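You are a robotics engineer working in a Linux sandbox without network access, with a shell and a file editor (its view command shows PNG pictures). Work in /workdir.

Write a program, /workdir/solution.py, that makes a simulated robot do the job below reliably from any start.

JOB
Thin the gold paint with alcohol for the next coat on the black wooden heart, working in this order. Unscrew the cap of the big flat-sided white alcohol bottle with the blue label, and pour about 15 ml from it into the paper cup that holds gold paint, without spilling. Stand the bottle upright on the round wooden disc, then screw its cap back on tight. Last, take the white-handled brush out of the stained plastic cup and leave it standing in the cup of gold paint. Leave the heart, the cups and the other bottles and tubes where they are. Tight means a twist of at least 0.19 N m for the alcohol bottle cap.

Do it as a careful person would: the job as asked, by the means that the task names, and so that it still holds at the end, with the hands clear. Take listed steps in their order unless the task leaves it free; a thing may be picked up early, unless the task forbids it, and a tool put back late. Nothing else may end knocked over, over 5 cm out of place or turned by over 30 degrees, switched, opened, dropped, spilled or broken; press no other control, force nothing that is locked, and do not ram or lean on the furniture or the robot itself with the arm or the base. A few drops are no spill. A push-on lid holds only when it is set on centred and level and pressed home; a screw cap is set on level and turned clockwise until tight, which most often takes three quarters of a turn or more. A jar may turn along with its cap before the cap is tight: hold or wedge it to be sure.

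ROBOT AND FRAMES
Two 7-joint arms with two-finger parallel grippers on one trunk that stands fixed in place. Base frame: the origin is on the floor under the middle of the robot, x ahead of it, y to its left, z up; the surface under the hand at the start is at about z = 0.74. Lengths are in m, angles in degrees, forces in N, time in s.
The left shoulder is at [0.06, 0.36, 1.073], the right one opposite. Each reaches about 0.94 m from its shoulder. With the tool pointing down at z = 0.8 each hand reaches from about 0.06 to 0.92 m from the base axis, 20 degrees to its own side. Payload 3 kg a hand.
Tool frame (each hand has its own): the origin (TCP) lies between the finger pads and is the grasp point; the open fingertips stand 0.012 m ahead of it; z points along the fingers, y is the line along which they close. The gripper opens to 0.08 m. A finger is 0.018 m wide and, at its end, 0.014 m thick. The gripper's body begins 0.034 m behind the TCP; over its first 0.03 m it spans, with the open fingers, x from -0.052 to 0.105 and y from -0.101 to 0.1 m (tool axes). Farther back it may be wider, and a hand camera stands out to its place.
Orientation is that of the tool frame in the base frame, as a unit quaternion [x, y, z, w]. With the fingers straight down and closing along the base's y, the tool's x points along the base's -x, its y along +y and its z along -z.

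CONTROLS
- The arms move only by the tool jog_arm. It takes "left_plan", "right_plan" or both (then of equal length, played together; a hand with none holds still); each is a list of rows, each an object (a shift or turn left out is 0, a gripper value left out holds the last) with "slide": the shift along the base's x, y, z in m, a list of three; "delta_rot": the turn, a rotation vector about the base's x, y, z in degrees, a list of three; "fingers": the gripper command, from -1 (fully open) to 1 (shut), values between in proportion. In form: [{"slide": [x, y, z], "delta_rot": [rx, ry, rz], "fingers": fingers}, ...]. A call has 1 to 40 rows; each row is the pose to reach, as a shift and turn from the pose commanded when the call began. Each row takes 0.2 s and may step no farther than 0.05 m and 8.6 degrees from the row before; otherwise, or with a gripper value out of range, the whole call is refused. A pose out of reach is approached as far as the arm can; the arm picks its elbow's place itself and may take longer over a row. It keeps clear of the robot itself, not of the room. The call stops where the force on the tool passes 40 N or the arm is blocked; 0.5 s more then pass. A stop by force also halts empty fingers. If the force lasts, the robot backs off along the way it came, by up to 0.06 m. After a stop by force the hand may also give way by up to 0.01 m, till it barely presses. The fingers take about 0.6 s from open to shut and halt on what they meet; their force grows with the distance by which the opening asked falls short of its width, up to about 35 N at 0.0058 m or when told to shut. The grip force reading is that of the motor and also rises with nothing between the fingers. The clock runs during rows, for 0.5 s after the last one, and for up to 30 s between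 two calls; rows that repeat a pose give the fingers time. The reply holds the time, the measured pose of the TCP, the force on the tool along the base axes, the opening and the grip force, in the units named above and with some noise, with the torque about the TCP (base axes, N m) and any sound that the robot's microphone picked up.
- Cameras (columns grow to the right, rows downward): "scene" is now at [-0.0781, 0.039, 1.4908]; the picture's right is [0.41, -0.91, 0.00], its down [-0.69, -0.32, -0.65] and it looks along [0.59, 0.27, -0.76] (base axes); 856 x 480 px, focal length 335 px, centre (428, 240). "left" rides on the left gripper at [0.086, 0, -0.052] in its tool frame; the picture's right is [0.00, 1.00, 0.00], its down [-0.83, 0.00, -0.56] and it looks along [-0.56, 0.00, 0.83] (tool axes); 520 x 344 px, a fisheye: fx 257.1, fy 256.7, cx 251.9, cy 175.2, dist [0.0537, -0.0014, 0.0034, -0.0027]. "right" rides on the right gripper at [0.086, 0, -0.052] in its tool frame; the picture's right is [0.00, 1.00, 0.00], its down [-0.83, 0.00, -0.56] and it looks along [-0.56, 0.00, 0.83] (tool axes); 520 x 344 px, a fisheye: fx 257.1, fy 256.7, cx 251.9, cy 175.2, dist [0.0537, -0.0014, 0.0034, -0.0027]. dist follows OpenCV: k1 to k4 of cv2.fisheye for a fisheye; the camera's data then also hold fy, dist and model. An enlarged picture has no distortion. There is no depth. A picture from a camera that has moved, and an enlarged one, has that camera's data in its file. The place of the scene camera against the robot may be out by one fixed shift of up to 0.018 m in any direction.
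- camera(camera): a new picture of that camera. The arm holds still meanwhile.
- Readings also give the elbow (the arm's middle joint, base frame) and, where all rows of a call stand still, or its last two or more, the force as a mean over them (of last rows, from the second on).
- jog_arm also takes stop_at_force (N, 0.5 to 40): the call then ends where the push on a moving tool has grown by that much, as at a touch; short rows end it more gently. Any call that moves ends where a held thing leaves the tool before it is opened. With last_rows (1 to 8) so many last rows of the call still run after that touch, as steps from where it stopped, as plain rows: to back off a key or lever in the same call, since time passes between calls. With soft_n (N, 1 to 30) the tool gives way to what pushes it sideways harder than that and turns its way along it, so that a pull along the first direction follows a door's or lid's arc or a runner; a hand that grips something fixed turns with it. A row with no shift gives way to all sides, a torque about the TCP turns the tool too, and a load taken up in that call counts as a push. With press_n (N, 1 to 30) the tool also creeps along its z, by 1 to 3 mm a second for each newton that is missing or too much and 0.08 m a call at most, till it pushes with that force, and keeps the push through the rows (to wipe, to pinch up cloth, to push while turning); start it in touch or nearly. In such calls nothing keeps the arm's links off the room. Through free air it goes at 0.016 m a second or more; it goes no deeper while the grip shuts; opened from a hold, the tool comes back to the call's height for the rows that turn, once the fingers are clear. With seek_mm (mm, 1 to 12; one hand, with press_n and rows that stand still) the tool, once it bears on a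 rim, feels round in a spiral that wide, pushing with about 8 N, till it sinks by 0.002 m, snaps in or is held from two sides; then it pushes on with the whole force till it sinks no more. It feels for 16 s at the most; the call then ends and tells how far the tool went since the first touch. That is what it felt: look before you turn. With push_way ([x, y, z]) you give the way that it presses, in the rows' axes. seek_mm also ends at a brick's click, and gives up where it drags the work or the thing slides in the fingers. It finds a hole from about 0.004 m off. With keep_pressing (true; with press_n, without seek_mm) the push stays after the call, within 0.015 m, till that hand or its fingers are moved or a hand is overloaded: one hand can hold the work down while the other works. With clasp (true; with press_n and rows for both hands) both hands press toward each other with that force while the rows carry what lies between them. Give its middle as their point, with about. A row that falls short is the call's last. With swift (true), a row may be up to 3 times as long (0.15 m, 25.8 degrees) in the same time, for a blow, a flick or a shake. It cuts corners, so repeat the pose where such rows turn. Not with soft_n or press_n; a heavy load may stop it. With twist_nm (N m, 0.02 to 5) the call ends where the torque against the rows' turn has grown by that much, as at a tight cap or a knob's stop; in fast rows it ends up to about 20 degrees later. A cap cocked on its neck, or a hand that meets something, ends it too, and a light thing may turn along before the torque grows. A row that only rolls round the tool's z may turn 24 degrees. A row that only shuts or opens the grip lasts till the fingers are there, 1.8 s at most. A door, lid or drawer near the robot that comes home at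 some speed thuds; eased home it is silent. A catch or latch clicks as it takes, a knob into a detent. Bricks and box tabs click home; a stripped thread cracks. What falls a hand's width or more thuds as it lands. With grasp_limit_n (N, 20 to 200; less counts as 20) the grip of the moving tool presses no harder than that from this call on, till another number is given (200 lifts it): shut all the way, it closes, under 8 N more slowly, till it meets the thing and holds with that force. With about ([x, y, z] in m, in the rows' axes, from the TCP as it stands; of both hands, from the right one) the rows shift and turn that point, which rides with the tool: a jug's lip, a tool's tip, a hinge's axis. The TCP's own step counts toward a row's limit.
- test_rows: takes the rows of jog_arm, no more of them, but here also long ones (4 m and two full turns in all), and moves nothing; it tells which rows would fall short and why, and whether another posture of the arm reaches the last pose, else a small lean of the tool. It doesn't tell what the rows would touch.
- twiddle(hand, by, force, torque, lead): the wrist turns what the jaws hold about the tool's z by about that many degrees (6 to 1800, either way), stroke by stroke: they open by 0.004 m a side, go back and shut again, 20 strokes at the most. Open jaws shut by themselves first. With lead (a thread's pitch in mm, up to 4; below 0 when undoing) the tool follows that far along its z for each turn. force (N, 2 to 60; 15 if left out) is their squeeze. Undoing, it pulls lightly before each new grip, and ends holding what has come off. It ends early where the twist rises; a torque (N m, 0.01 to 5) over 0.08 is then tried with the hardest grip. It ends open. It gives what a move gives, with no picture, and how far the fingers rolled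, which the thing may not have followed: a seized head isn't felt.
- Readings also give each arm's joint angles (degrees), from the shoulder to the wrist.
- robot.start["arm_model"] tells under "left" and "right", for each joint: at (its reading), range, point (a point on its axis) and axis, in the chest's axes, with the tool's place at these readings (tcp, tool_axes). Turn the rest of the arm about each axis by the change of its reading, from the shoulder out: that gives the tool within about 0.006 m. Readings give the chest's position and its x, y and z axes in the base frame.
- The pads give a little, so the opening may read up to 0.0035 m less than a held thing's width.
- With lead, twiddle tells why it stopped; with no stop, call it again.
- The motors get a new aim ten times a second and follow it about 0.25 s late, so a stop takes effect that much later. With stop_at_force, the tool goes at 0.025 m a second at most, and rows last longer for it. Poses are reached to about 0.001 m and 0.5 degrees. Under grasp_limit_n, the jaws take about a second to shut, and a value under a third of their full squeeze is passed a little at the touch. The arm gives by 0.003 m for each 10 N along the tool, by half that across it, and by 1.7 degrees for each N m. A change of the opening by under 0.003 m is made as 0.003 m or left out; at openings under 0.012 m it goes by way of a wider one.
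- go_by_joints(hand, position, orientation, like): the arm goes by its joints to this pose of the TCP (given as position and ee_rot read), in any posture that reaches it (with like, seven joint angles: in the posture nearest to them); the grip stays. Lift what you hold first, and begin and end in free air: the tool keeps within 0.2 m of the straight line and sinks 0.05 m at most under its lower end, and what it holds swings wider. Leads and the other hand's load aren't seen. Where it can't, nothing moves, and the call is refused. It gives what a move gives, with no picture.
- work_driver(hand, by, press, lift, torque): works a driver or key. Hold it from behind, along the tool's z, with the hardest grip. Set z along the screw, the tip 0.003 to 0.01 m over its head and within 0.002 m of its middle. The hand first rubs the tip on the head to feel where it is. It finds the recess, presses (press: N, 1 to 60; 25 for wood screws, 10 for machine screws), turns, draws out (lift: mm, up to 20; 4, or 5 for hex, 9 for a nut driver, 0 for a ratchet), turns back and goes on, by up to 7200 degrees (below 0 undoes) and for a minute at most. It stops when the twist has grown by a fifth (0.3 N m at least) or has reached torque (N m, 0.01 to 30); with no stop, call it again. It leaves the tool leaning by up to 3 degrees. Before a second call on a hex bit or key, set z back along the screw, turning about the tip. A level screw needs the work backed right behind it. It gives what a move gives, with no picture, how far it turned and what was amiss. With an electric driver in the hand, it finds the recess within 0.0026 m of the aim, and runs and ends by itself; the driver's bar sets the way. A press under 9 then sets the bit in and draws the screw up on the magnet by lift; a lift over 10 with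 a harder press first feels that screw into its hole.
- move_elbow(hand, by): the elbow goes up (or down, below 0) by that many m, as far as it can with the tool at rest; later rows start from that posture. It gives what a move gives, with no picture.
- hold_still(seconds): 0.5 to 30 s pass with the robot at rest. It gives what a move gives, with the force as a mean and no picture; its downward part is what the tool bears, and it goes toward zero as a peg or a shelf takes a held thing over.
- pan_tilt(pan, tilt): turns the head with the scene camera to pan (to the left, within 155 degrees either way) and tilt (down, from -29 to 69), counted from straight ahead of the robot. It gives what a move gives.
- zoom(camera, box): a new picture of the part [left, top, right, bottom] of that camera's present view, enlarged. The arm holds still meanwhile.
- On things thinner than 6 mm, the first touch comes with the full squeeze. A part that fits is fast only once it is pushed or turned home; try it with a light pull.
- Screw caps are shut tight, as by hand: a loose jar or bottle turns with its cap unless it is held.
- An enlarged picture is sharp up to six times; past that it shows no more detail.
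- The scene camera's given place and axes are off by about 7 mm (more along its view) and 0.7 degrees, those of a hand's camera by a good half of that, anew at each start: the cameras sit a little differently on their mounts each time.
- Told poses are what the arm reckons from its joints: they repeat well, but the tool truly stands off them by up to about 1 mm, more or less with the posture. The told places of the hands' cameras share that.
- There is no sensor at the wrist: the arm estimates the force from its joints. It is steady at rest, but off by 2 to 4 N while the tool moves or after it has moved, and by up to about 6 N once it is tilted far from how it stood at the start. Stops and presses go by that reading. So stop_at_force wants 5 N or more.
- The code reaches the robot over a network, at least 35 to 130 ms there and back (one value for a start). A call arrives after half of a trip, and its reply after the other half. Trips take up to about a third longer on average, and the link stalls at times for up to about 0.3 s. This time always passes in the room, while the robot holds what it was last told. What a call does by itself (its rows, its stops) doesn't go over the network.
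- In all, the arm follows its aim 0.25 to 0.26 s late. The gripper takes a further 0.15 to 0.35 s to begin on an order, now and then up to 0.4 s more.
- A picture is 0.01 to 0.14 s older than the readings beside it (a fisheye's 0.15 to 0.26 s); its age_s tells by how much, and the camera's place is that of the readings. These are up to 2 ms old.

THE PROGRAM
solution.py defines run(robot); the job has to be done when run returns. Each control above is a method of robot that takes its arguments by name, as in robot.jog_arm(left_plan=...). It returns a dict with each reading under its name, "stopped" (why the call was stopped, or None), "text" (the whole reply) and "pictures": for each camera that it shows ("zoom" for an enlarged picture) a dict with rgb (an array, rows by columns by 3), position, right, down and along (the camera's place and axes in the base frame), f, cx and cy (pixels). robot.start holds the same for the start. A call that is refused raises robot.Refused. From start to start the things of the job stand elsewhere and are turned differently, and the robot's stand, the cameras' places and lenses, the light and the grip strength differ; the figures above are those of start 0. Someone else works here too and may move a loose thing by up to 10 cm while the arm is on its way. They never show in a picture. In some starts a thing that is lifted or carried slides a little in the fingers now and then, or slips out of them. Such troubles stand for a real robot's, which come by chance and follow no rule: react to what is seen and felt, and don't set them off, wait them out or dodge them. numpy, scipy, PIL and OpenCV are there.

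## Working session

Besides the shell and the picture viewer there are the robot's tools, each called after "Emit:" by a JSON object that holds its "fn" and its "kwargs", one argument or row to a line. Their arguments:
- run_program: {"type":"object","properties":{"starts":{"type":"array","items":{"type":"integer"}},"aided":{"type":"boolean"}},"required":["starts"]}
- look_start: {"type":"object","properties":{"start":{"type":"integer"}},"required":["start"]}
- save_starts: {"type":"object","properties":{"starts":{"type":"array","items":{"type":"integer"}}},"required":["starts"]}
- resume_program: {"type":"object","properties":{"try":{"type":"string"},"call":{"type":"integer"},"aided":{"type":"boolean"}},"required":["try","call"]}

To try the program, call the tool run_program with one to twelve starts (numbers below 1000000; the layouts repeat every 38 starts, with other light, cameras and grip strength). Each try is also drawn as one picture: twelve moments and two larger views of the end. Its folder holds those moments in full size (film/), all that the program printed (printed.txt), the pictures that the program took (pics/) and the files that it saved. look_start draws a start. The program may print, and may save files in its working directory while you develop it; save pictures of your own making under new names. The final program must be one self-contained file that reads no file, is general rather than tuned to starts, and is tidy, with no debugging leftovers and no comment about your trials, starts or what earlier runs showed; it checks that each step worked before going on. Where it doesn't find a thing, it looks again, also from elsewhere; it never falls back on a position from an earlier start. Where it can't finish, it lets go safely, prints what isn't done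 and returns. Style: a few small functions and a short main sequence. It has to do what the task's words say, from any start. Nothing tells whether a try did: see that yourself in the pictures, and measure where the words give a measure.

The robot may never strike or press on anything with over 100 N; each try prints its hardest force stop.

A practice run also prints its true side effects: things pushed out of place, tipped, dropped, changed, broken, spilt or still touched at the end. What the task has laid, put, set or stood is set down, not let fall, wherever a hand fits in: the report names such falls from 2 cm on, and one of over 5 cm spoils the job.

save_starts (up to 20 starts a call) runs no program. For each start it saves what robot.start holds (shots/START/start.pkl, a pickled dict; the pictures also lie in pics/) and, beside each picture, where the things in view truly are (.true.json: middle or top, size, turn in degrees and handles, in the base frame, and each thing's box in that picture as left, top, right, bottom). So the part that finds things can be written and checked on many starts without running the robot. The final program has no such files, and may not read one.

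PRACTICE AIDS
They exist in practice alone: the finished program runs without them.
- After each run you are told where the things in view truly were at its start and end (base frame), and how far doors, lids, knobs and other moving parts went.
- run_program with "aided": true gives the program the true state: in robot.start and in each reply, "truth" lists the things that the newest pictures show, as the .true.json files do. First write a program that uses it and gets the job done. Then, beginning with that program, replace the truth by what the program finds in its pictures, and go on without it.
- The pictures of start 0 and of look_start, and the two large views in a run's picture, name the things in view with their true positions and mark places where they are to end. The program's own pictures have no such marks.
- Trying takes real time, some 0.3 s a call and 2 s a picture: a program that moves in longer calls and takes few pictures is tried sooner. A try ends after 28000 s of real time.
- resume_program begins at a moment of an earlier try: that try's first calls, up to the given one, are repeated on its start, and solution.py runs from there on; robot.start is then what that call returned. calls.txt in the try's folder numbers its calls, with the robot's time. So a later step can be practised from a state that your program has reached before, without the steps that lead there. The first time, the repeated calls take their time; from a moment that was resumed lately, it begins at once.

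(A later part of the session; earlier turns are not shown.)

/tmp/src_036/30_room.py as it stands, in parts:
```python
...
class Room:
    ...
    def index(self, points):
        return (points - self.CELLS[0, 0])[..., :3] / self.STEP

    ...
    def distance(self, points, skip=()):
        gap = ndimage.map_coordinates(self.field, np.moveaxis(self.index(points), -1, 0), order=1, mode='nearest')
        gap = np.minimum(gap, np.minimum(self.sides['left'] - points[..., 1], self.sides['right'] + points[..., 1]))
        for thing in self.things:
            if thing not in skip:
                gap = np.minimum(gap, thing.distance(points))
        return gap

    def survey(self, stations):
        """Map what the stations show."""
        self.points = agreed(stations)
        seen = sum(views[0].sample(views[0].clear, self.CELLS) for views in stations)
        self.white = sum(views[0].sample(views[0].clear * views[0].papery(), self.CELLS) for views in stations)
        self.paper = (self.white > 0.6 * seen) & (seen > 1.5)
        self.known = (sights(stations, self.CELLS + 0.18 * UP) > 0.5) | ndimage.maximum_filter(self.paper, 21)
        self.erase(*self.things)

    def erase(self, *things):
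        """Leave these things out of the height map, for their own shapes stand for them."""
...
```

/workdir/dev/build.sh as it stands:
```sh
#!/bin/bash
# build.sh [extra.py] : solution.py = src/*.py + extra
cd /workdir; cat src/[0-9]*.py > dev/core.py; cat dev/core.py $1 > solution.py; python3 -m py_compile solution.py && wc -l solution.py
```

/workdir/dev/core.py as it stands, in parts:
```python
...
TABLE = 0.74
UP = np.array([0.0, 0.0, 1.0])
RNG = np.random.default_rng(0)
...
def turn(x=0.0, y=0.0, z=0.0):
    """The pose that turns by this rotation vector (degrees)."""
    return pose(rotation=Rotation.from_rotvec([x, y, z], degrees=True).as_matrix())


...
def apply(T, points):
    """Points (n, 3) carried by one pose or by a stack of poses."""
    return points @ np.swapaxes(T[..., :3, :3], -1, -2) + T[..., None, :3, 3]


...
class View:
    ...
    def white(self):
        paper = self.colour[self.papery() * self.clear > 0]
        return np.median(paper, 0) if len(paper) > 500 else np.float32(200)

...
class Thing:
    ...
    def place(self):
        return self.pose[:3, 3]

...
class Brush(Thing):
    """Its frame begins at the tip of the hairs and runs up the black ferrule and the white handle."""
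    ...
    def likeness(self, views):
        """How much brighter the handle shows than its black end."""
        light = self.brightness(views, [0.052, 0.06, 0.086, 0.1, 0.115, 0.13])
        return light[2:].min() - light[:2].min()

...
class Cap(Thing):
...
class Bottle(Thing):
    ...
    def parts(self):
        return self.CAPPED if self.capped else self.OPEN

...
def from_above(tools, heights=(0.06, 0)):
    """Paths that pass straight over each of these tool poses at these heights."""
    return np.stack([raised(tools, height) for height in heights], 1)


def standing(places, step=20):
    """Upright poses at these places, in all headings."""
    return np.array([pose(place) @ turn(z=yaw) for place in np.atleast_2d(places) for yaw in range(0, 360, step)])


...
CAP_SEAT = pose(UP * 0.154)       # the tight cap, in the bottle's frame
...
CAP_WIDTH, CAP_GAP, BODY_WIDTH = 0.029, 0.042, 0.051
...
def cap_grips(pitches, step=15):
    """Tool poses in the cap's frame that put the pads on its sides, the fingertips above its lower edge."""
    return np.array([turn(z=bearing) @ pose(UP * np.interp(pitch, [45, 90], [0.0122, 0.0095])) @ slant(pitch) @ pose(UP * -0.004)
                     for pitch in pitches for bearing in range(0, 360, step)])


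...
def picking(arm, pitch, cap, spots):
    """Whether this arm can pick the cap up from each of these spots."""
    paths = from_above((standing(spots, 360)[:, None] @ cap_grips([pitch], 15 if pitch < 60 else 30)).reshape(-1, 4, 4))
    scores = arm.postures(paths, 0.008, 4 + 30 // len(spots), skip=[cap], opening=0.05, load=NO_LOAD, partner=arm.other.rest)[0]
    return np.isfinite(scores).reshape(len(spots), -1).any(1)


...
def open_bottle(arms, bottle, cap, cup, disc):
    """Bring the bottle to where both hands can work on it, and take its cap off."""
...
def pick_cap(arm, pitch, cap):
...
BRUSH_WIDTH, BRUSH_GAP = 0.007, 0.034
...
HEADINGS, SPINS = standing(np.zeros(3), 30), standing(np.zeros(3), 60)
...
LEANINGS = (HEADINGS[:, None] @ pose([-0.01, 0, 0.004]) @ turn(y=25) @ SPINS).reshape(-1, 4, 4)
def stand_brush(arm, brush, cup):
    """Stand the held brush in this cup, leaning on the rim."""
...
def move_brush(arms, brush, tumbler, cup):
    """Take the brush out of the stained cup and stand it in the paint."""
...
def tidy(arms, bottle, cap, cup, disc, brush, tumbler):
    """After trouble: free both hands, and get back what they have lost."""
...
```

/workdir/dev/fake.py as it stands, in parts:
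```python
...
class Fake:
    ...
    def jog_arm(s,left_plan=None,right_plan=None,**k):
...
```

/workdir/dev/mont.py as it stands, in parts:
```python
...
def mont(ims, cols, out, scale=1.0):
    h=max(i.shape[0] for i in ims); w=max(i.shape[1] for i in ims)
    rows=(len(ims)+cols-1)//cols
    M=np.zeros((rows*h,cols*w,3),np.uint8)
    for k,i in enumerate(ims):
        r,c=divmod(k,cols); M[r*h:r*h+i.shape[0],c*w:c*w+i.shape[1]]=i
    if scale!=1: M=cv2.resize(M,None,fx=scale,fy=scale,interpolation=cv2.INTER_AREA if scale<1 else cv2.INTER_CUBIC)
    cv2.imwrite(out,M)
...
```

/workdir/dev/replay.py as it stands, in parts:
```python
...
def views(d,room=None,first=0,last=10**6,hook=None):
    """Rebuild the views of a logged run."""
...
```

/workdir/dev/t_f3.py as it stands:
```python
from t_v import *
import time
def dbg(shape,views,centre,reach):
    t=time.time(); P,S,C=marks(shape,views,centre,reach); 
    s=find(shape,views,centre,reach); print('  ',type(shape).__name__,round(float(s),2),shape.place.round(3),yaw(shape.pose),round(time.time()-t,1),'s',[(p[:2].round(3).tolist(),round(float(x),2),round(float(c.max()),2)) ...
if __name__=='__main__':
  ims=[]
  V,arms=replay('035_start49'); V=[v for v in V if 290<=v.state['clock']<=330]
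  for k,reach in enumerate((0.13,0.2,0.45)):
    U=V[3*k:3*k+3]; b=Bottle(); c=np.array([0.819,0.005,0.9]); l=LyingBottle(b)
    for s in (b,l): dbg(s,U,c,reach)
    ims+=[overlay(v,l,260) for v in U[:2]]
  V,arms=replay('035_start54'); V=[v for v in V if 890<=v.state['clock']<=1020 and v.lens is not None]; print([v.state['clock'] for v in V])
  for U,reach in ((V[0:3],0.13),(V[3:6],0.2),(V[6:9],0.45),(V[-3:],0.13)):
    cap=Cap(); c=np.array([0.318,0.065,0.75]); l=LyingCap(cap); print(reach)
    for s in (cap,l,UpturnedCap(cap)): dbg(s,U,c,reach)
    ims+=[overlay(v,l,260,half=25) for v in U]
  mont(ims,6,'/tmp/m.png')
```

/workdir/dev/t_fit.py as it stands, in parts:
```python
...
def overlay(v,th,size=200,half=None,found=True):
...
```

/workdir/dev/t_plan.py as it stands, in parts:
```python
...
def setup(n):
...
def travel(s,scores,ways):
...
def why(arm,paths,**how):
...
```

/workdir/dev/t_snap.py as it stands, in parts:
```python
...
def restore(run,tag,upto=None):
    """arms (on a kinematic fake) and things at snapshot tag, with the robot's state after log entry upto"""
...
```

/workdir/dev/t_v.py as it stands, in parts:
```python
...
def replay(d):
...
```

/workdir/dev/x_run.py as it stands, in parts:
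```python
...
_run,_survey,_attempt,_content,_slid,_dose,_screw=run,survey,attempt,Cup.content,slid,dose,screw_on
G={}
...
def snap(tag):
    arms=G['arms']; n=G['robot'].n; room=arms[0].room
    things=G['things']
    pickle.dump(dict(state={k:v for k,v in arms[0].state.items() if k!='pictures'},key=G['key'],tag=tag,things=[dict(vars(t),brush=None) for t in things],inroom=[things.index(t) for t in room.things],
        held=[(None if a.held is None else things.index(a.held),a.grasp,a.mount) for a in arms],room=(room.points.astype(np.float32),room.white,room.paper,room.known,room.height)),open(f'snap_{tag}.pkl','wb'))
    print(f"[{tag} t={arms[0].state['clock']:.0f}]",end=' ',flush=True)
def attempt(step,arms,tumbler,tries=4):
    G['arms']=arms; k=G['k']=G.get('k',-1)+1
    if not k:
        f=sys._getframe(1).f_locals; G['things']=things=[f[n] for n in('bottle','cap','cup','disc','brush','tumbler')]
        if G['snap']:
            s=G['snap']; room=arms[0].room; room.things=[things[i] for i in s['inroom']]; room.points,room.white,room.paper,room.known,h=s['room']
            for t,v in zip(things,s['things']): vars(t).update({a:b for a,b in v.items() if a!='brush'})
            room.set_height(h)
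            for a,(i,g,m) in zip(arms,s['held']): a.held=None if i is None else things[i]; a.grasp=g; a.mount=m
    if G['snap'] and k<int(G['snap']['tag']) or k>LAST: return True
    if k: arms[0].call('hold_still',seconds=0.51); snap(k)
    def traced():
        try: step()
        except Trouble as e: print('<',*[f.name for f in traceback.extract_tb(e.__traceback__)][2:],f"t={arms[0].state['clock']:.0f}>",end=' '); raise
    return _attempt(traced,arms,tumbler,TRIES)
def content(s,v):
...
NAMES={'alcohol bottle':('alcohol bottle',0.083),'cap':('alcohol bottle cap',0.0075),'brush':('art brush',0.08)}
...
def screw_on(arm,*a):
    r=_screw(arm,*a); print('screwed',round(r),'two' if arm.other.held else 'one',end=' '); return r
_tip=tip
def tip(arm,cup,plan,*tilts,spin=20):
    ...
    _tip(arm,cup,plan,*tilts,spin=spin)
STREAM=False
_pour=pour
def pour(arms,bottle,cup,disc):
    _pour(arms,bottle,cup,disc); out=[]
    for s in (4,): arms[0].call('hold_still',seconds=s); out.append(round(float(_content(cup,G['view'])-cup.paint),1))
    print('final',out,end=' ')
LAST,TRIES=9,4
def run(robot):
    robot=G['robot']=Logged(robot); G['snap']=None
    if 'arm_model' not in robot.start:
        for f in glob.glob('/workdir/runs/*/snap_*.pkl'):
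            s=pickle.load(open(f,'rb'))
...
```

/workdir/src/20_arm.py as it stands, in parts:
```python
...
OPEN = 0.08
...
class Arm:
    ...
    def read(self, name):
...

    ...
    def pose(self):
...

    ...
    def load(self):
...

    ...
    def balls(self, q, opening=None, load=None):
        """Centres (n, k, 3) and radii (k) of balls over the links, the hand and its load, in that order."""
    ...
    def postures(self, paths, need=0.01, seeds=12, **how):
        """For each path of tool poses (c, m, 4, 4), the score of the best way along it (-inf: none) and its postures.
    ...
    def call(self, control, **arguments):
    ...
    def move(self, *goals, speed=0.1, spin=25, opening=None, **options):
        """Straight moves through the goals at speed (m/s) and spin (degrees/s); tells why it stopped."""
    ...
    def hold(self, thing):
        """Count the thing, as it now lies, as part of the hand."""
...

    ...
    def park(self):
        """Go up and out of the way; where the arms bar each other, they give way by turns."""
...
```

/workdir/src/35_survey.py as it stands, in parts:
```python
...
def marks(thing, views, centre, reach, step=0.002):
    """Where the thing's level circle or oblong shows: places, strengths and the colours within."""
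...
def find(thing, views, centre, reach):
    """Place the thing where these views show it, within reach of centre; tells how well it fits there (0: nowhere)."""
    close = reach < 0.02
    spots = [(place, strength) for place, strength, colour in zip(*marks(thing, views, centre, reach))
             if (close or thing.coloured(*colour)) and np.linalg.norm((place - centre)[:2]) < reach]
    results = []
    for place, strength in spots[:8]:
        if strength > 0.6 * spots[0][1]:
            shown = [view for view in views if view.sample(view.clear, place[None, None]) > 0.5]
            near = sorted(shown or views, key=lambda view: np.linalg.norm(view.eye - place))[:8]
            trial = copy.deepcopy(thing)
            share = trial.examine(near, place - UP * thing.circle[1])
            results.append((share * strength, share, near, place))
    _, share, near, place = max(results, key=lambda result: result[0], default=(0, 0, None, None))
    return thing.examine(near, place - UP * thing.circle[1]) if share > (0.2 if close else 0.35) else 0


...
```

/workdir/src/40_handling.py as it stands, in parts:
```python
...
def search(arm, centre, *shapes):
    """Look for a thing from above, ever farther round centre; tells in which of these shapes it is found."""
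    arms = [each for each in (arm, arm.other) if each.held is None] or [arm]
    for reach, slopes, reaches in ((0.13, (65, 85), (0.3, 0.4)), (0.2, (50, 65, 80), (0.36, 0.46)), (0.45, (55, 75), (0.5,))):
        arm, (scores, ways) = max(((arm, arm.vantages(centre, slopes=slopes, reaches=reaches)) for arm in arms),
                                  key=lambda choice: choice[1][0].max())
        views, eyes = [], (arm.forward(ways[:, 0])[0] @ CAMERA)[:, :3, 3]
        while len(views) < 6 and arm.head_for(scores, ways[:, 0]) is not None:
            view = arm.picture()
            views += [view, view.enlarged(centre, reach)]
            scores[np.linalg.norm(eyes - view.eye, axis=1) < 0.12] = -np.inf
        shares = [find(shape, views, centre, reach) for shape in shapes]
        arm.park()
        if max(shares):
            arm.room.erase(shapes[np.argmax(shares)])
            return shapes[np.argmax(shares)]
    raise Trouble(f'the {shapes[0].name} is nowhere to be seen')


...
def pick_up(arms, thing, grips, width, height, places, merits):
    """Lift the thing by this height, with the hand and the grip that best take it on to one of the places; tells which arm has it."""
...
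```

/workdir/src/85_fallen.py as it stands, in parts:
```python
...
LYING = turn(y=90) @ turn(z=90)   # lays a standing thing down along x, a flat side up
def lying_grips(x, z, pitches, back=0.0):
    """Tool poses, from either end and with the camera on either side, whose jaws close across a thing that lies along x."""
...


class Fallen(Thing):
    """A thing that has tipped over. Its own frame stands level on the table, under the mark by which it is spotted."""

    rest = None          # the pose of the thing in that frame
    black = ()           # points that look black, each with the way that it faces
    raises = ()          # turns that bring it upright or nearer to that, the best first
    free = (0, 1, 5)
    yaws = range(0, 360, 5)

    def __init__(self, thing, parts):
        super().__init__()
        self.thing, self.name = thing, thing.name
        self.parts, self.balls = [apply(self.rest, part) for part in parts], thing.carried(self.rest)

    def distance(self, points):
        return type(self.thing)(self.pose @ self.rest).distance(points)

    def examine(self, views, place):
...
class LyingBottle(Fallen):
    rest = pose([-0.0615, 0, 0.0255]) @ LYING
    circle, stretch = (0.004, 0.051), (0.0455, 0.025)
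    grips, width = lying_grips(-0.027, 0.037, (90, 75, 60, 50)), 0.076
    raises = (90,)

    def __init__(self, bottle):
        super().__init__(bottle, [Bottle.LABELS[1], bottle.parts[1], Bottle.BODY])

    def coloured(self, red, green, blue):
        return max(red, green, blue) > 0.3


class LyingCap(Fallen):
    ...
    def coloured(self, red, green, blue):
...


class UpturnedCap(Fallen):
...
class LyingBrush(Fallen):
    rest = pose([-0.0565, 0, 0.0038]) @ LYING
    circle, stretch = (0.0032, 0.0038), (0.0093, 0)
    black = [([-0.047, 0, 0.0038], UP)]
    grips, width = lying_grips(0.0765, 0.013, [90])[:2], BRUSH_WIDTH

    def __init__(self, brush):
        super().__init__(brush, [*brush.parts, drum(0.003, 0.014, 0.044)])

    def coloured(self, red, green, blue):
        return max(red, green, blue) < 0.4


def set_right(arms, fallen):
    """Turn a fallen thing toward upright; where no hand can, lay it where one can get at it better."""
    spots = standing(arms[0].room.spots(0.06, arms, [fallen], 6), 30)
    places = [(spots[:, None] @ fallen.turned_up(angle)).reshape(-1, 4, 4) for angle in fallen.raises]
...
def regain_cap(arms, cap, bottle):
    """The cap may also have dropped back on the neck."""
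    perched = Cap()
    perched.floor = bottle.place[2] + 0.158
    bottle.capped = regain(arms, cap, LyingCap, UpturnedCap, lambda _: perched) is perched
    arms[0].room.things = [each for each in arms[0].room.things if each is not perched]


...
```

View /tmp/m.png

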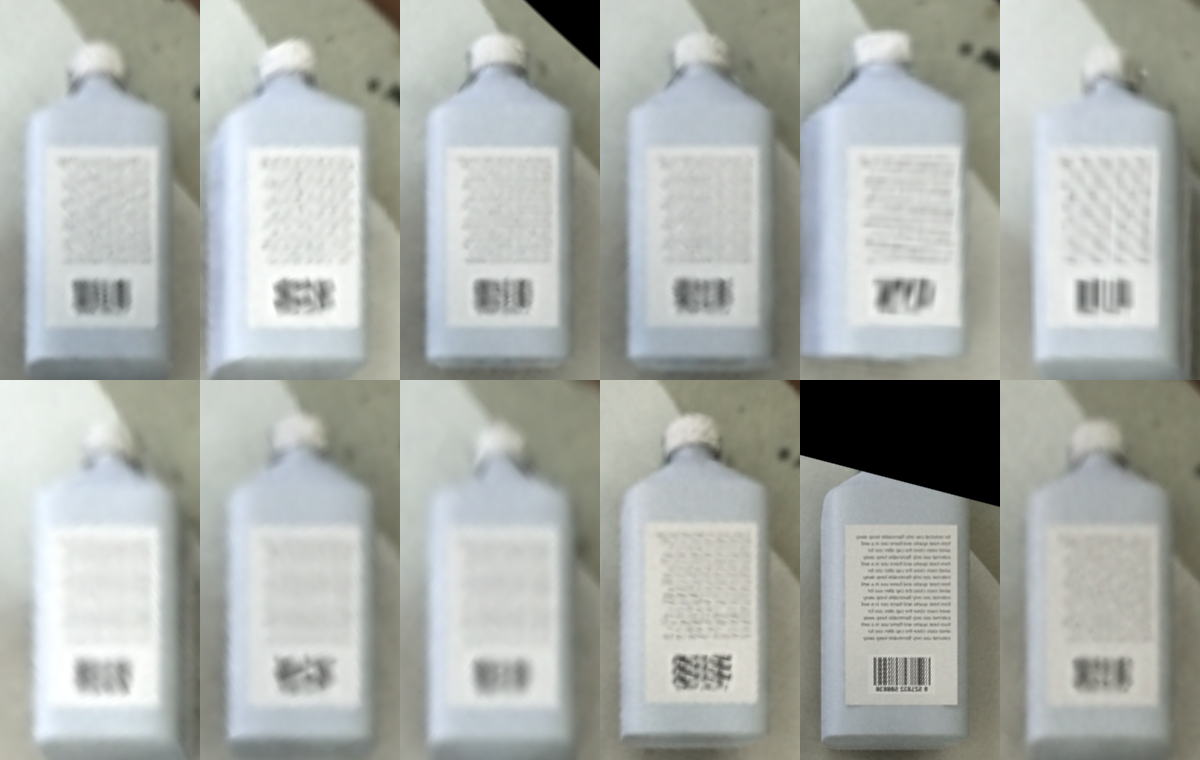

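```bash
cd /workdir; cat > /tmp/e.py <<'EOF'
import sys; sys.path.insert(0,'/tmp'); from sub import *
sub('85_fallen.py',"""    rest = pose([-0.0615, 0, 0.0255]) @ LYING
    circle, stretch = (0.004, 0.051), (0.0455, 0.025)
""","""    rest = pose([-0.065, 0, 0.0255]) @ LYING
    circle, stretch = (0.008, 0.047), (0.055, 0.028)
""")
sub('85_fallen.py',"[Bottle.LABELS[1], bottle.parts[1], Bottle.BODY]","bottle.parts[1:3]")
sub('85_fallen.py',"    free = (0, 1, 5)\n    yaws = range(0, 360, 5)\n","    free = (0, 1, 5)\n    yaws = range(0, 360, 5)\n    lost = True\n")
sub('85_fallen.py',"""    perched = Cap()
""","""    perched = copy.copy(cap)
""")
sub('35_survey.py',"""    close = reach < 0.02
    spots = [(place, strength) for place, strength, colour in zip(*marks(thing, views, centre, reach))
             if (close or thing.coloured(*colour)) and np.linalg.norm((place - centre)[:2]) < reach]
""","""    close = reach < 0.02
    spots = [(place, strength) for place, strength, colour in zip(*marks(thing, views, centre, reach))
             if np.linalg.norm((place - centre)[:2]) < reach
             and (close or thing.coloured(*colour) and (not thing.lost or views[0].arm.room.bare(place)))]
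""")
sub('30_room.py',"    def survey(self, stations):",'''    def bare(self, place):
        """Whether the table showed bare under this place."""
        cell = tuple(self.index(place)[:2].round().astype(int).clip(0, len(self.paper) - 1))
        return self.white[cell] > 0.5 and self.height[cell] < TABLE + 0.02

    def survey(self, stations):''')
EOF
python3 /tmp/e.py; dev/build.sh; cat > dev/t_f5.py <<'EOF'
from t_f3 import *
from t_snap import restore
ims=[]
def setroom(arms,run):
    a,things=restore(run,1)
    for x in arms: x.room=a[0].room
V,arms=replay('035_start49'); setroom(arms,'035_start49'); V=[v for v in V if 290<=v.state['clock']<=330]
for k,reach in enumerate((0.13,0.2,0.45)):
    U=V[3*k:3*k+3]; b=Bottle(); b.lost=True; c=np.array([0.819,0.005,0.9]); l=LyingBottle(b)
    for s in (b,l): dbg(s,U,c,reach)
    ims+=[overlay(v,l,260) for v in U[:2]]
V,arms=replay('035_start54'); setroom(arms,'035_start54'); V=[v for v in V if 890<=v.state['clock']<=1020 and v.lens is not None]
for U,reach in ((V[0:3],0.13),(V[0:3],0.45),(V[3:6],0.2),(V[7:10],0.45),(V[-3:],0.45)):
    cap=Cap(); cap.lost=True; c=np.array([0.318,0.065,0.75]); l=LyingCap(cap); print(reach)
    for s in (cap,l,UpturnedCap(cap),LyingBrush(Brush())): dbg(s,U,c,reach)
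mont(ims,6,'/tmp/m.png')
EOF
/tmp/py t_f5.py | cut -c1-100; cat dev/t_plan.py | head -60
```

```text
1979 solution.py
   Bottle 0.0 [0. 0. 0.] 0.0 0.9 s [([0.761, 0.105], 0.24, 0.65), ([0.843, 0.003], 0.2, 0.75), ([0.8
   LyingBottle 0.55 [ 0.934 -0.031  0.74 ] -45.0 1.3 s [([0.933, -0.035], 0.59, 0.99), ([0.919, -0.0
   Bottle 0.0 [0. 0. 0.] 0.0 1.0 s [([0.861, 0.089], 0.25, 0.63), ([0.903, -0.065], 0.24, 0.94), ([0
   LyingBottle 0.59 [ 0.934 -0.031  0.74 ] -45.2 1.5 s [([0.933, -0.033], 0.56, 1.0), ([0.919, -0.01
   Bottle 0.0 [0. 0. 0.] 0.0 1.3 s [([0.633, -0.063], 0.32, 0.77), ([0.543, 0.075], 0.26, 0.72), ([0
   LyingBottle 0.56 [ 0.934 -0.032  0.74 ] -45.5 3.7 s [([0.933, -0.033], 0.54, 1.04), ([0.921, -0.0
0.13
   Cap 0.39 [ 0.342 -0.012  0.74 ] 0.0 0.2 s [([0.342, -0.011], 0.29, 0.83)]
   LyingCap 0.72 [ 0.342 -0.01   0.74 ] -67.0 0.5 s [([0.348, -0.019], 0.37, 0.66), ([0.336, -0.007]
   UpturnedCap 0.0 [0. 0. 0.] 0.0 0.0 s []
   LyingBrush 0.0 [0. 0. 0.] 0.0 0.3 s []
0.45
   Cap 0.39 [ 0.342 -0.012  0.74 ] 0.0 0.7 s [([0.342, -0.011], 0.29, 0.83), ([0.556, -0.129], 0.27,
   LyingCap 0.72 [ 0.342 -0.01   0.74 ] -67.0 3.0 s [([0.348, -0.019], 0.37, 0.66), ([0.066, -0.277]
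   UpturnedCap 0.54 [0.534 0.293 0.74 ] 0.0 0.5 s [([0.614, 0.145], 0.29, 0.21), ([0.732, 0.133], 0.
   LyingBrush 0.63 [0.169 0.005 0.74 ] -89.6 2.5 s [([0.182, -0.165], 0.43, 0.34), ([0.182, -0.091],
0.2
   Cap 0.0 [0. 0. 0.] 0.0 0.3 s [([0.348, -0.003], 0.38, 0.67), ([0.34, -0.015], 0.32, 0.82), ([0.38
   LyingCap 0.8 [ 0.342 -0.009  0.74 ] 114.1 1.0 s [([0.342, -0.009], 0.37, 0.82), ([0.348, 0.003], 
   UpturnedCap 0.0 [0. 0. 0.] 0.0 0.1 s [([0.158, 0.095], 0.2, 0.14), ([0.126, 0.073], 0.18, 0.15), 
   LyingBrush 0.58 [ 0.169 -0.     0.74 ] 89.4 1.1 s [([0.17, -0.059], 0.3, 0.06), ([0.17, -0.001], 
0.45
   Cap 0.0 [0. 0. 0.] 0.0 0.7 s [([0.576, -0.117], 0.43, 0.64), ([0.352, -0.001], 0.29, 0.71), ([0.7
   LyingCap 0.67 [ 0.379 -0.244  0.74 ] 159.1 3.0 s [([0.4, -0.099], 0.38, 0.42), ([0.546, -0.085], 
   UpturnedCap 0.51 [0.364 0.312 0.74 ] 0.0 0.4 s [([0.644, 0.315], 0.22, 0.01), ([0.328, 0.269], 0.
   LyingBrush 0.55 [0.529 0.28  0.74 ] -179.4 4.0 s [([0.182, -0.135], 0.42, 0.36), ([0.506, 0.267],
0.45
   Cap 0.0 [0. 0. 0.] 0.0 0.8 s [([0.566, 0.071], 0.3, 0.55), ([0.584, 0.043], 0.27, 1.03), ([0.568,
   LyingCap 0.0 [0. 0. 0.] 0.0 3.0 s [([0.396, -0.099], 0.44, 0.51), ([0.522, -0.137], 0.37, 0.32), 
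   UpturnedCap 0.4 [ 0.562 -0.164  0.74 ] 0.0 0.5 s [([0.562, -0.163], 0.32, 0.29), ([0.606, 0.149],
   LyingBrush 0.7 [0.18  0.108 0.74 ] 90.7 4.1 s [([0.178, -0.191], 0.39, 0.05), ([0.166, -0.009], 0
from world import *
import fake,core,time
def setup(n):
    room,T=synthetic(n); T['tumbler'].brush=T['brush']; T['cap']=Cap()
    robot=fake.Fake(n%38); state=dict(robot.start)
    R,L=arms=[Arm(robot,state,s,room) for s in('right','left')]; L.other,R.other=R,L
    if n>37:
        c=pickle.load(open(f'/workdir/dev/cache/{n}.pkl','rb'))
        room.points,room.white,room.paper,room.known=c['points'].astype(float),c['white'],c['paper'],c['known']; room.set_height(c['height'])
    return robot,room,T,arms
core.unmoved=lambda t,a:True
core.grasp=lambda arm,t,w:(arm.grip(w),arm.hold(t),True)[2]
core.Arm.lower=lambda s,d:(s.move(raised(s.pose,-(d-0.01))),True)[1]
core.Arm.picture=lambda s:None
core.Thing.fit=lambda s,*a,**k:1
_grip=core.Arm.grip
core.Arm.grip=lambda s,o,**k:_grip(s,o or 0.029)
_travel=core.Arm.travel
def travel(s,scores,ways):
    try: return _travel(s,scores,ways)
    except Trouble:
        print('   travel failed',s.side,'finite',np.isfinite(scores).sum(),'of',len(scores),'best',scores.max(),'own gap',s.clearance(s.joints).round(3),'goal gap',s.clearance(ways[ranked(scores,3),0]).round(3) if np.isfinite(scores).any() else '',s.joints.round(),ways[scores.argmax(),0].round(),s.pose[:3,3].round(2)); raise
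core.Arm.travel=travel
core.Arm.look=lambda s,t:None
core.slid=lambda a,v:0
def why(arm,paths,**how):
    s,w=arm.postures(paths,need=-0.05,seeds=20,**how); print('  why',np.isfinite(s).sum())
    for i in ranked(s,3):
        g=arm.clearance(w[i],exact=True,**how); k=g.argmin(); c,r=arm.balls(w[i,k],how.get('opening'),how.get('load')); c=c[0]
        d=arm.room.distance(c,[*how.get('skip',()),arm.held])-r; d[:2]=1; j=d.argmin(); o=ball_distance(c,np.vstack([arm.other.column,arm.other.bulk()]))-r
        print('   ',round(s[i],2),'step',k,g.round(3),w[i,k].round(),'room ball',j,c[j].round(3),d[j].round(3),'other',o.min().round(3),'table',(c[:,2]-r-TABLE)[:39].min().round(3))
```

```bash
cd /workdir; cat > /tmp/e.py <<'EOF'
import sys; sys.path.insert(0,'/tmp'); from sub import *
cut('30_room.py',"    def bare(self","    def survey(self, stations):",'''    def bare(self, place):
        """Whether the table showed bare round this place, and nothing is known to stand there."""
        i, j = self.index(place)[:2].round().astype(int).clip(2, len(self.paper) - 3)
        gap = self.distance(place[None] + 0.012 * UP, [thing for thing in self.things if thing.lost])
        return self.white[i - 2:i + 3, j - 2:j + 3].min() > 0.5 and gap[0] > 0.006

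''')
sub('40_handling.py',"""        if max(shares):
            arm.room.erase(shapes[np.argmax(shares)])
            return shapes[np.argmax(shares)]
""","""        found = shapes[np.argmax(shares)]
        if max(shares):
            if not found.lost:
                arm.room.erase(found)
            return found
""")
sub('85_fallen.py',"""        return max(red, green, blue) < 0.4

""","""        return max(red, green, blue) < 0.4

    def examine(self, views, place):
        return min(super().examine(views, place), 2 * Brush(self.pose @ self.rest).likeness(views))

""")
EOF
python3 /tmp/e.py; dev/build.sh; /tmp/py t_f5.py | cut -c1-60 | grep -v " 0.0 \[0\. " ; cat > dev/t_f6.py <<'EOF'
from t_plan import *
import sys
rng=np.random.default_rng(int(sys.argv[1]))
for n in map(int,sys.argv[3:]):
  for kind in sys.argv[2].split(','):
    robot,room,T,arms=setup(n); R,L=arms
    for a in arms: a.park()
    real={'b':T['bottle'],'s':T['cap'],'u':T['cap'],'r':T['brush']}[kind]
    f={'b':LyingBottle,'s':LyingCap,'u':UpturnedCap,'r':LyingBrush}[kind](real)
    if kind=='b': room.things.remove(real)
    for _ in range(500):
        p=room.spots(0.03,arms[:1] if rng.random()<.5 else arms[1:])[0]
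        if kind=='b' and rng.random()<0.9: p=real.place+[*rng.normal(0,0.07,2),0]
        f.pose=pose(p)@turn(z=rng.uniform(0,360)); c=apply(f.pose,f.balls[:,:3])
        if (room.distance(c+0.004*UP)-f.balls[:,3]).min()>0.002 and room.bare(p+0.01*UP): break
    room.things.append(f); t=time.time(); out=f'{n} {kind} {f.place[:2].round(2)} {yaw(f.pose) if "yaw" in dir() else np.degrees(np.arctan2(f.pose[1,0],f.pose[0,0])).round()}'
    try:
        if kind=='r':
            room.things.remove(f); cup=T['cup']; brush=real
            brush.pose=f.pose@f.rest
            arm=pick_up(arms,f,f.grips,f.width,0.1,cup.pose@LEANINGS@np.linalg.inv(f.rest),np.inf)
            brush.pose=f.pose@f.rest; arm.hold(brush); stand_brush(arm,brush,cup); out+=' in cup'
        else:
          for k in range(3):
            set_right(arms,f); tilt=np.degrees(np.arccos((f.pose@f.rest)[2,2].clip(-1,1))); out+=f' -> {f.place[:2].round(2)} tilt {tilt:.0f}'
            if f.pose[2,2]<0.99: break
            f.floor=TABLE
    except Trouble as e: out+=' TROUBLE '+str(e)
    print(out,round(time.time()-t),'s',flush=True)
EOF
sed -i 's/^core.slid=lambda a,v:0/core.slid=lambda a,*v:0/; s/^core.Arm.look=lambda s,t:None/core.Arm.look=lambda s,t:[None,None]/' dev/t_plan.py
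(OMP_NUM_THREADS=1 timeout 400 /tmp/py t_f6.py 1 b,s,u,r 49 56 58 60 > /tmp/o1 2>&1 &  OMP_NUM_THREADS=1 timeout 400 /tmp/py t_f6.py 2 b,s,u,r 40 54 62 46 > /tmp/o2 2>&1; wait); cut -c1-200 /tmp/o1 /tmp/o2
```

```text
1985 solution.py
   LyingBottle 0.55 [ 0.934 -0.031  0.74 ] -45.0 1.6 s [([0.
   LyingBottle 0.59 [ 0.934 -0.031  0.74 ] -45.2 1.9 s [([0.
   LyingBottle 0.56 [ 0.934 -0.032  0.74 ] -45.5 4.7 s [([0.
0.13
   Cap 0.39 [ 0.342 -0.012  0.74 ] 0.0 0.3 s [([0.342, -0.01
   LyingCap 0.72 [ 0.342 -0.01   0.74 ] -67.0 0.7 s [([0.348
0.45
   Cap 0.39 [ 0.342 -0.012  0.74 ] 0.0 1.0 s [([0.342, -0.01
   LyingCap 0.72 [ 0.342 -0.01   0.74 ] -67.0 3.8 s [([0.348
   LyingBrush 0.39 [0.757 0.139 0.74 ] 0.6 3.0 s [([0.182, -
0.2
   LyingCap 0.8 [ 0.342 -0.009  0.74 ] 114.1 1.3 s [([0.342,
0.45
   LyingCap 0.67 [ 0.379 -0.244  0.74 ] 159.1 3.8 s [([0.4, 
   UpturnedCap 0.55 [ 0.616 -0.162  0.74 ] 0.0 0.5 s [([0.64
   LyingBrush 0.48 [0.714 0.184 0.74 ] 9.2 2.5 s [([0.182, -
0.45
   LyingBrush 0.38 [0.642 0.062 0.74 ] 36.8 2.3 s [([0.178, 
49 b [ 0.33 -0.29] 52.0 -> [ 0.5  -0.07] tilt 0 8 s
49 s [ 0.4  -0.32] 112.0 -> [ 0.36 -0.2 ] tilt 25 9 s
49 u [ 0.41 -0.06] -62.0 -> [0.33 0.16] tilt 105 136 s
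   travel failed right finite 0 of 2 best -inf own gap [0.038] goal gap  [-40. -38.  -0. 132.  -0.  86. -40.] [0. 0. 0. 0. 0. 0. 0.] [ 0.33 -0.58  1.22]
49 r [0.58 0.2 ] -162.0 TROUBLE the right arm finds no clear way 0 s
56 b [ 0.26 -0.34] 88.0 -> [0.34 0.12] tilt 0 4 s
56 s [0.43 0.  ] 26.0 -> [ 0.45 -0.01] tilt 40 13 s
56 u [ 0.49 -0.12] -85.0 -> [ 0.51 -0.25] tilt 105 72 s
56 r [ 0.42 -0.4 ] 152.0 in cup 6 s
58 b [ 0.34 -0.5 ] -87.0 -> [ 0.51 -0.36] tilt 0 5 s
58 s [0.25 0.01] -129.0 -> [ 0.44 -0.26] tilt 40 13 s
58 u [0.39 0.02] 137.0 -> [ 0.38 -0.43] tilt 105 43 s
58 r [ 0.42 -0.4 ] 6.0 in cup 8 s
60 b [ 0.26 -0.68] 103.0 -> [ 0.31 -0.45] tilt 0 5 s
40 b [ 0.41 -0.14] -114.0 -> [ 0.24 -0.19] tilt 0 12 s
40 s [ 0.43 -0.16] 67.0 -> [ 0.56 -0.27] tilt 40 20 s
40 u [ 0.28 -0.07] -176.0 -> [ 0.42 -0.26] tilt 105 130 s
40 r [ 0.36 -0.28] -81.0 in cup 10 s
   travel failed right finite 0 of 16 best -inf own gap [0.079] goal gap  [-40. -38.   0. 132.   0.  86. -40.] [0. 0. 0. 0. 0. 0. 0.] [ 0.33 -0.58  1.22]
54 b [ 0.25 -0.78] 170.0 TROUBLE the right arm finds no clear way 1 s
54 s [ 0.28 -0.22] 39.0 -> [ 0.32 -0.28] tilt 40 9 s
54 u [ 0.25 -0.32] 73.0 -> [ 0.53 -0.31] tilt 105 48 s
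54 r [0.25 0.06] -115.0 in cup 7 s
62 b [0.34 0.17] -14.0 -> [0.39 0.23] tilt 0 10 s
62 s [ 0.25 -0.14] 75.0 -> [0.28 0.01] tilt 25 9 s
   travel failed right finite 0 of 72 best -inf own gap [0.065] goal gap  [-40. -38.   0. 132.   0.  86. -40.] [0. 0. 0. 0. 0. 0. 0.] [ 0.33 -0.58  1.22]
62 u [ 0.62 -0.03] -83.0 TROUBLE the right arm finds no clear way 2 s
   travel failed right finite 0 of 2 best -inf own gap [0.065] goal gap  [-40. -38.   0. 132.   0.  86. -40.] [0. 0. 0. 0. 0. 0. 0.] [ 0.33 -0.58  1.22]
62 r [ 0.32 -0.46] 67.0 TROUBLE the right arm finds no clear way 0 s
   travel failed right finite 0 of 16 best -inf own gap [0.08] goal gap  [-18. -38.  -0. 132.  -0.  86. -18.] [0. 0. 0. 0. 0. 0. 0.] [ 0.39 -0.47  1.22]
46 b [0.98 0.31] -12.0 TROUBLE the right arm finds no clear way 1 s
46 s [ 0.49 -0.13] 88.0 -> [0.45 0.07] tilt 25 15 s
```

```bash
cd /workdir; cat > /tmp/e.py <<'EOF'
import sys; sys.path.insert(0,'/tmp'); from sub import *
sub('85_fallen.py',"    grips, width = lying_grips(0.0765, 0.013, [90])[:2], BRUSH_WIDTH\n","    grips, width = np.vstack([pose([x, 0, 0]) @ lying_grips(0, 0.0038, (90, 70), 0.0097) for x in (0.045, 0.065, 0.085)]), BRUSH_WIDTH\n")
s=open('/workdir/dev/x_run.py').read()
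s=s.replace("def attempt(step,arms,tumbler,tries=4):","def attempt(step,arms,things,tries=4):").replace("f=sys._getframe(1).f_locals; G['things']=things=[f[n] for n in('bottle','cap','cup','disc','brush','tumbler')]","G['things']=things=list(things)")
s=s.replace("return _attempt(traced,arms,tumbler,TRIES)","return _attempt(traced,arms,things,TRIES)").replace("LAST,TRIES=9,4","LAST,TRIES=9,6")
s=s.replace("things=[dict(vars(t),brush=None) for t in things],inroom=[things.index(t) for t in room.things]","things=[dict(vars(t),brush=None,lost=None) for t in things],inroom=[things.index(t) for t in room.things if t in things]")
s=s.replace("    print('screwed',round(r)","    print('screwed',round(r)").replace("r=_screw(arm,*a); print('screwed',round(r),","_screw(arm,*a); print('screwed',round(a[0].wound),").replace("end=' '); return r\n_tip","end=' ')\n_tip")
s=s.replace("STREAM=False\n","""STREAM=False
_search,_find=search,find
def find(shape,*a):
    r=_find(shape,*a); G.setdefault('shares',[]).append(f'{type(shape).__name__[:9]}:{r:.2f}'); return r
def search(arm,centre,*shapes):
    G['shares']=[]
    try: f=_search(arm,centre,*shapes)
    finally: print('search',*[x for x in G['shares'] if not x.endswith('0.00')],f"({len(G['shares'])//len(shapes)}) t={arm.state['clock']:.0f}",end=' ')
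    name,z=NAMES.get(f.name,(None,0)); t=G['robot'].truth.get(name); T=f.pose@f.rest if isinstance(f,Fallen) else f.pose
    print('->',type(f).__name__,*([f"err {np.linalg.norm(T[:3]@[0,0,z,1]-t['centre'])*1000:.0f} at {t['centre']} tilt {t['tilt']}"] if t else []),end='; ',flush=True); return f
""")
open('/workdir/dev/x_run.py','w').write(s)
open('/workdir/dev/x_drop.py','w').write(s+'''
def drop(arm,height,tilt):
    th=arm.held; room=arm.room
    places=standing(room.spots(0.07,[arm],[th],12),45)@pose(UP*height)
    tools=np.stack([places@turn(x=t) for t in((0,tilt/2,tilt) if isinstance(th,Bottle) else (tilt,))],1)
    if isinstance(th,Cap): tools=(tools[:,None]@SPINS[:,None]).reshape(-1,1,4,4)
    tools=tools@np.linalg.inv(arm.grasp)
    sc,ways=arm.postures(tools,seeds=4); i=arm.travel(sc+RNG.uniform(0,1,len(sc)),ways); arm.move(*tools[i])
    print('\\nDROP',th.name,height,tilt,th.place.round(2),end=' ')
    for f in (-1,-1,1): G['robot'].jog_arm(**{arm.side+'_plan':[{'fingers':f}]})
    try: arm.call('hold_still',seconds=0.5)
    except Trouble: pass
    def nothing(): pass
    for k in range(3):
        try: tidy(arms_(),*G['things']); print('TIDY OK',round(arm.state['clock']),end=' '); return True
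        except (Trouble,arm.robot.Refused) as e: print('<',*[f.name for f in traceback.extract_tb(e.__traceback__)][2:],str(e),round(arm.state['clock']),'>',end=' ',flush=True)
def arms_(): return G['arms']
def experiment(kind):
    arms=G['arms']; bottle,cap,cup,disc,brush,tumbler=G['things']
    if 'r' in kind:
        global stand_brush
        keep=stand_brush
        def stand_brush(arm,b,c):
            global stand_brush
            stand_brush=keep; drop(arm,0.08,60)
        move_brush(arms,brush,tumbler,cup)
    if 'b' in kind:
        for h,t in((0.04,40),(0.06,-40)):
            arm=pick_up(arms,bottle,CAP_SEAT@cap_grips((90,65,50,38)),CAP_WIDTH,0.2,standing(arms[0].room.spots(0.06,arms,[bottle],4),60),np.inf)
            if not drop(arm,h,t): return
    if 'c' in kind:
        open_bottle(arms,bottle,cap,cup,disc)
        for h,t in((0.05,75),(0.07,110),(0.06,90)):
            pick_cap(*next(u for u in itertools.product(arms,(70,90,55)) if picking(*u,cap,cap.place[None])[0]),cap)
            if not drop(next(a for a in arms if a.held),h,t): return
_att=attempt
def attempt(step,arms,things):
    if 'k' not in G: return _att(step,arms,things)
    kind=next((k for n,k in KINDS.items() if np.abs(np.array(pickle.load(open(f'/workdir/dev/cache/{n}.pkl','rb'))['key'])-G['key']).max()<0.0003),None)
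    if not kind: return _att(step,arms,things)
    experiment(kind); return False
KINDS={56:'rb',57:'rb',59:'c',63:'c',55:'rb'}; LAST=1
''')
EOF
python3 /tmp/e.py; dev/build.sh dev/x_drop.py; cat > dev/t_f7.py <<'EOF'
from t_plan import *
for k in range(2):
    robot,room,T,arms=setup(49)
    for a in arms: a.park()
    room.things.remove(T['bottle']); f=LyingBottle(T['bottle']); f.pose=pose([0.934,-0.031,TABLE])@turn(z=-45); room.things.append(f)
    try:
      for k in range(3):
        set_right(arms,f); print(f.place.round(2),np.degrees(np.arccos((f.pose@f.rest)[2,2].clip(-1,1))).round())
        if f.pose[2,2]<0.99: break
        f.floor=TABLE
    except Trouble as e:
        print(e)
        for a in arms: why(a,f.pose@from_above(f.grips),skip=[f],opening=OPEN)
EOF
/tmp/py t_f7.py
```

```text
2128 solution.py
   travel failed right finite 0 of 16 best -inf own gap [0.038] goal gap  [-40. -38.  -0. 132.  -0.  86. -40.] [0. 0. 0. 0. 0. 0. 0.] [ 0.33 -0.58  1.22]
the right arm finds no clear way
  why 0
  why 0
   travel failed right finite 0 of 16 best -inf own gap [0.038] goal gap  [-40. -38.  -0. 132.  -0.  86. -40.] [0. 0. 0. 0. 0. 0. 0.] [ 0.33 -0.58  1.22]
the right arm finds no clear way
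  why 0
  why 0
```

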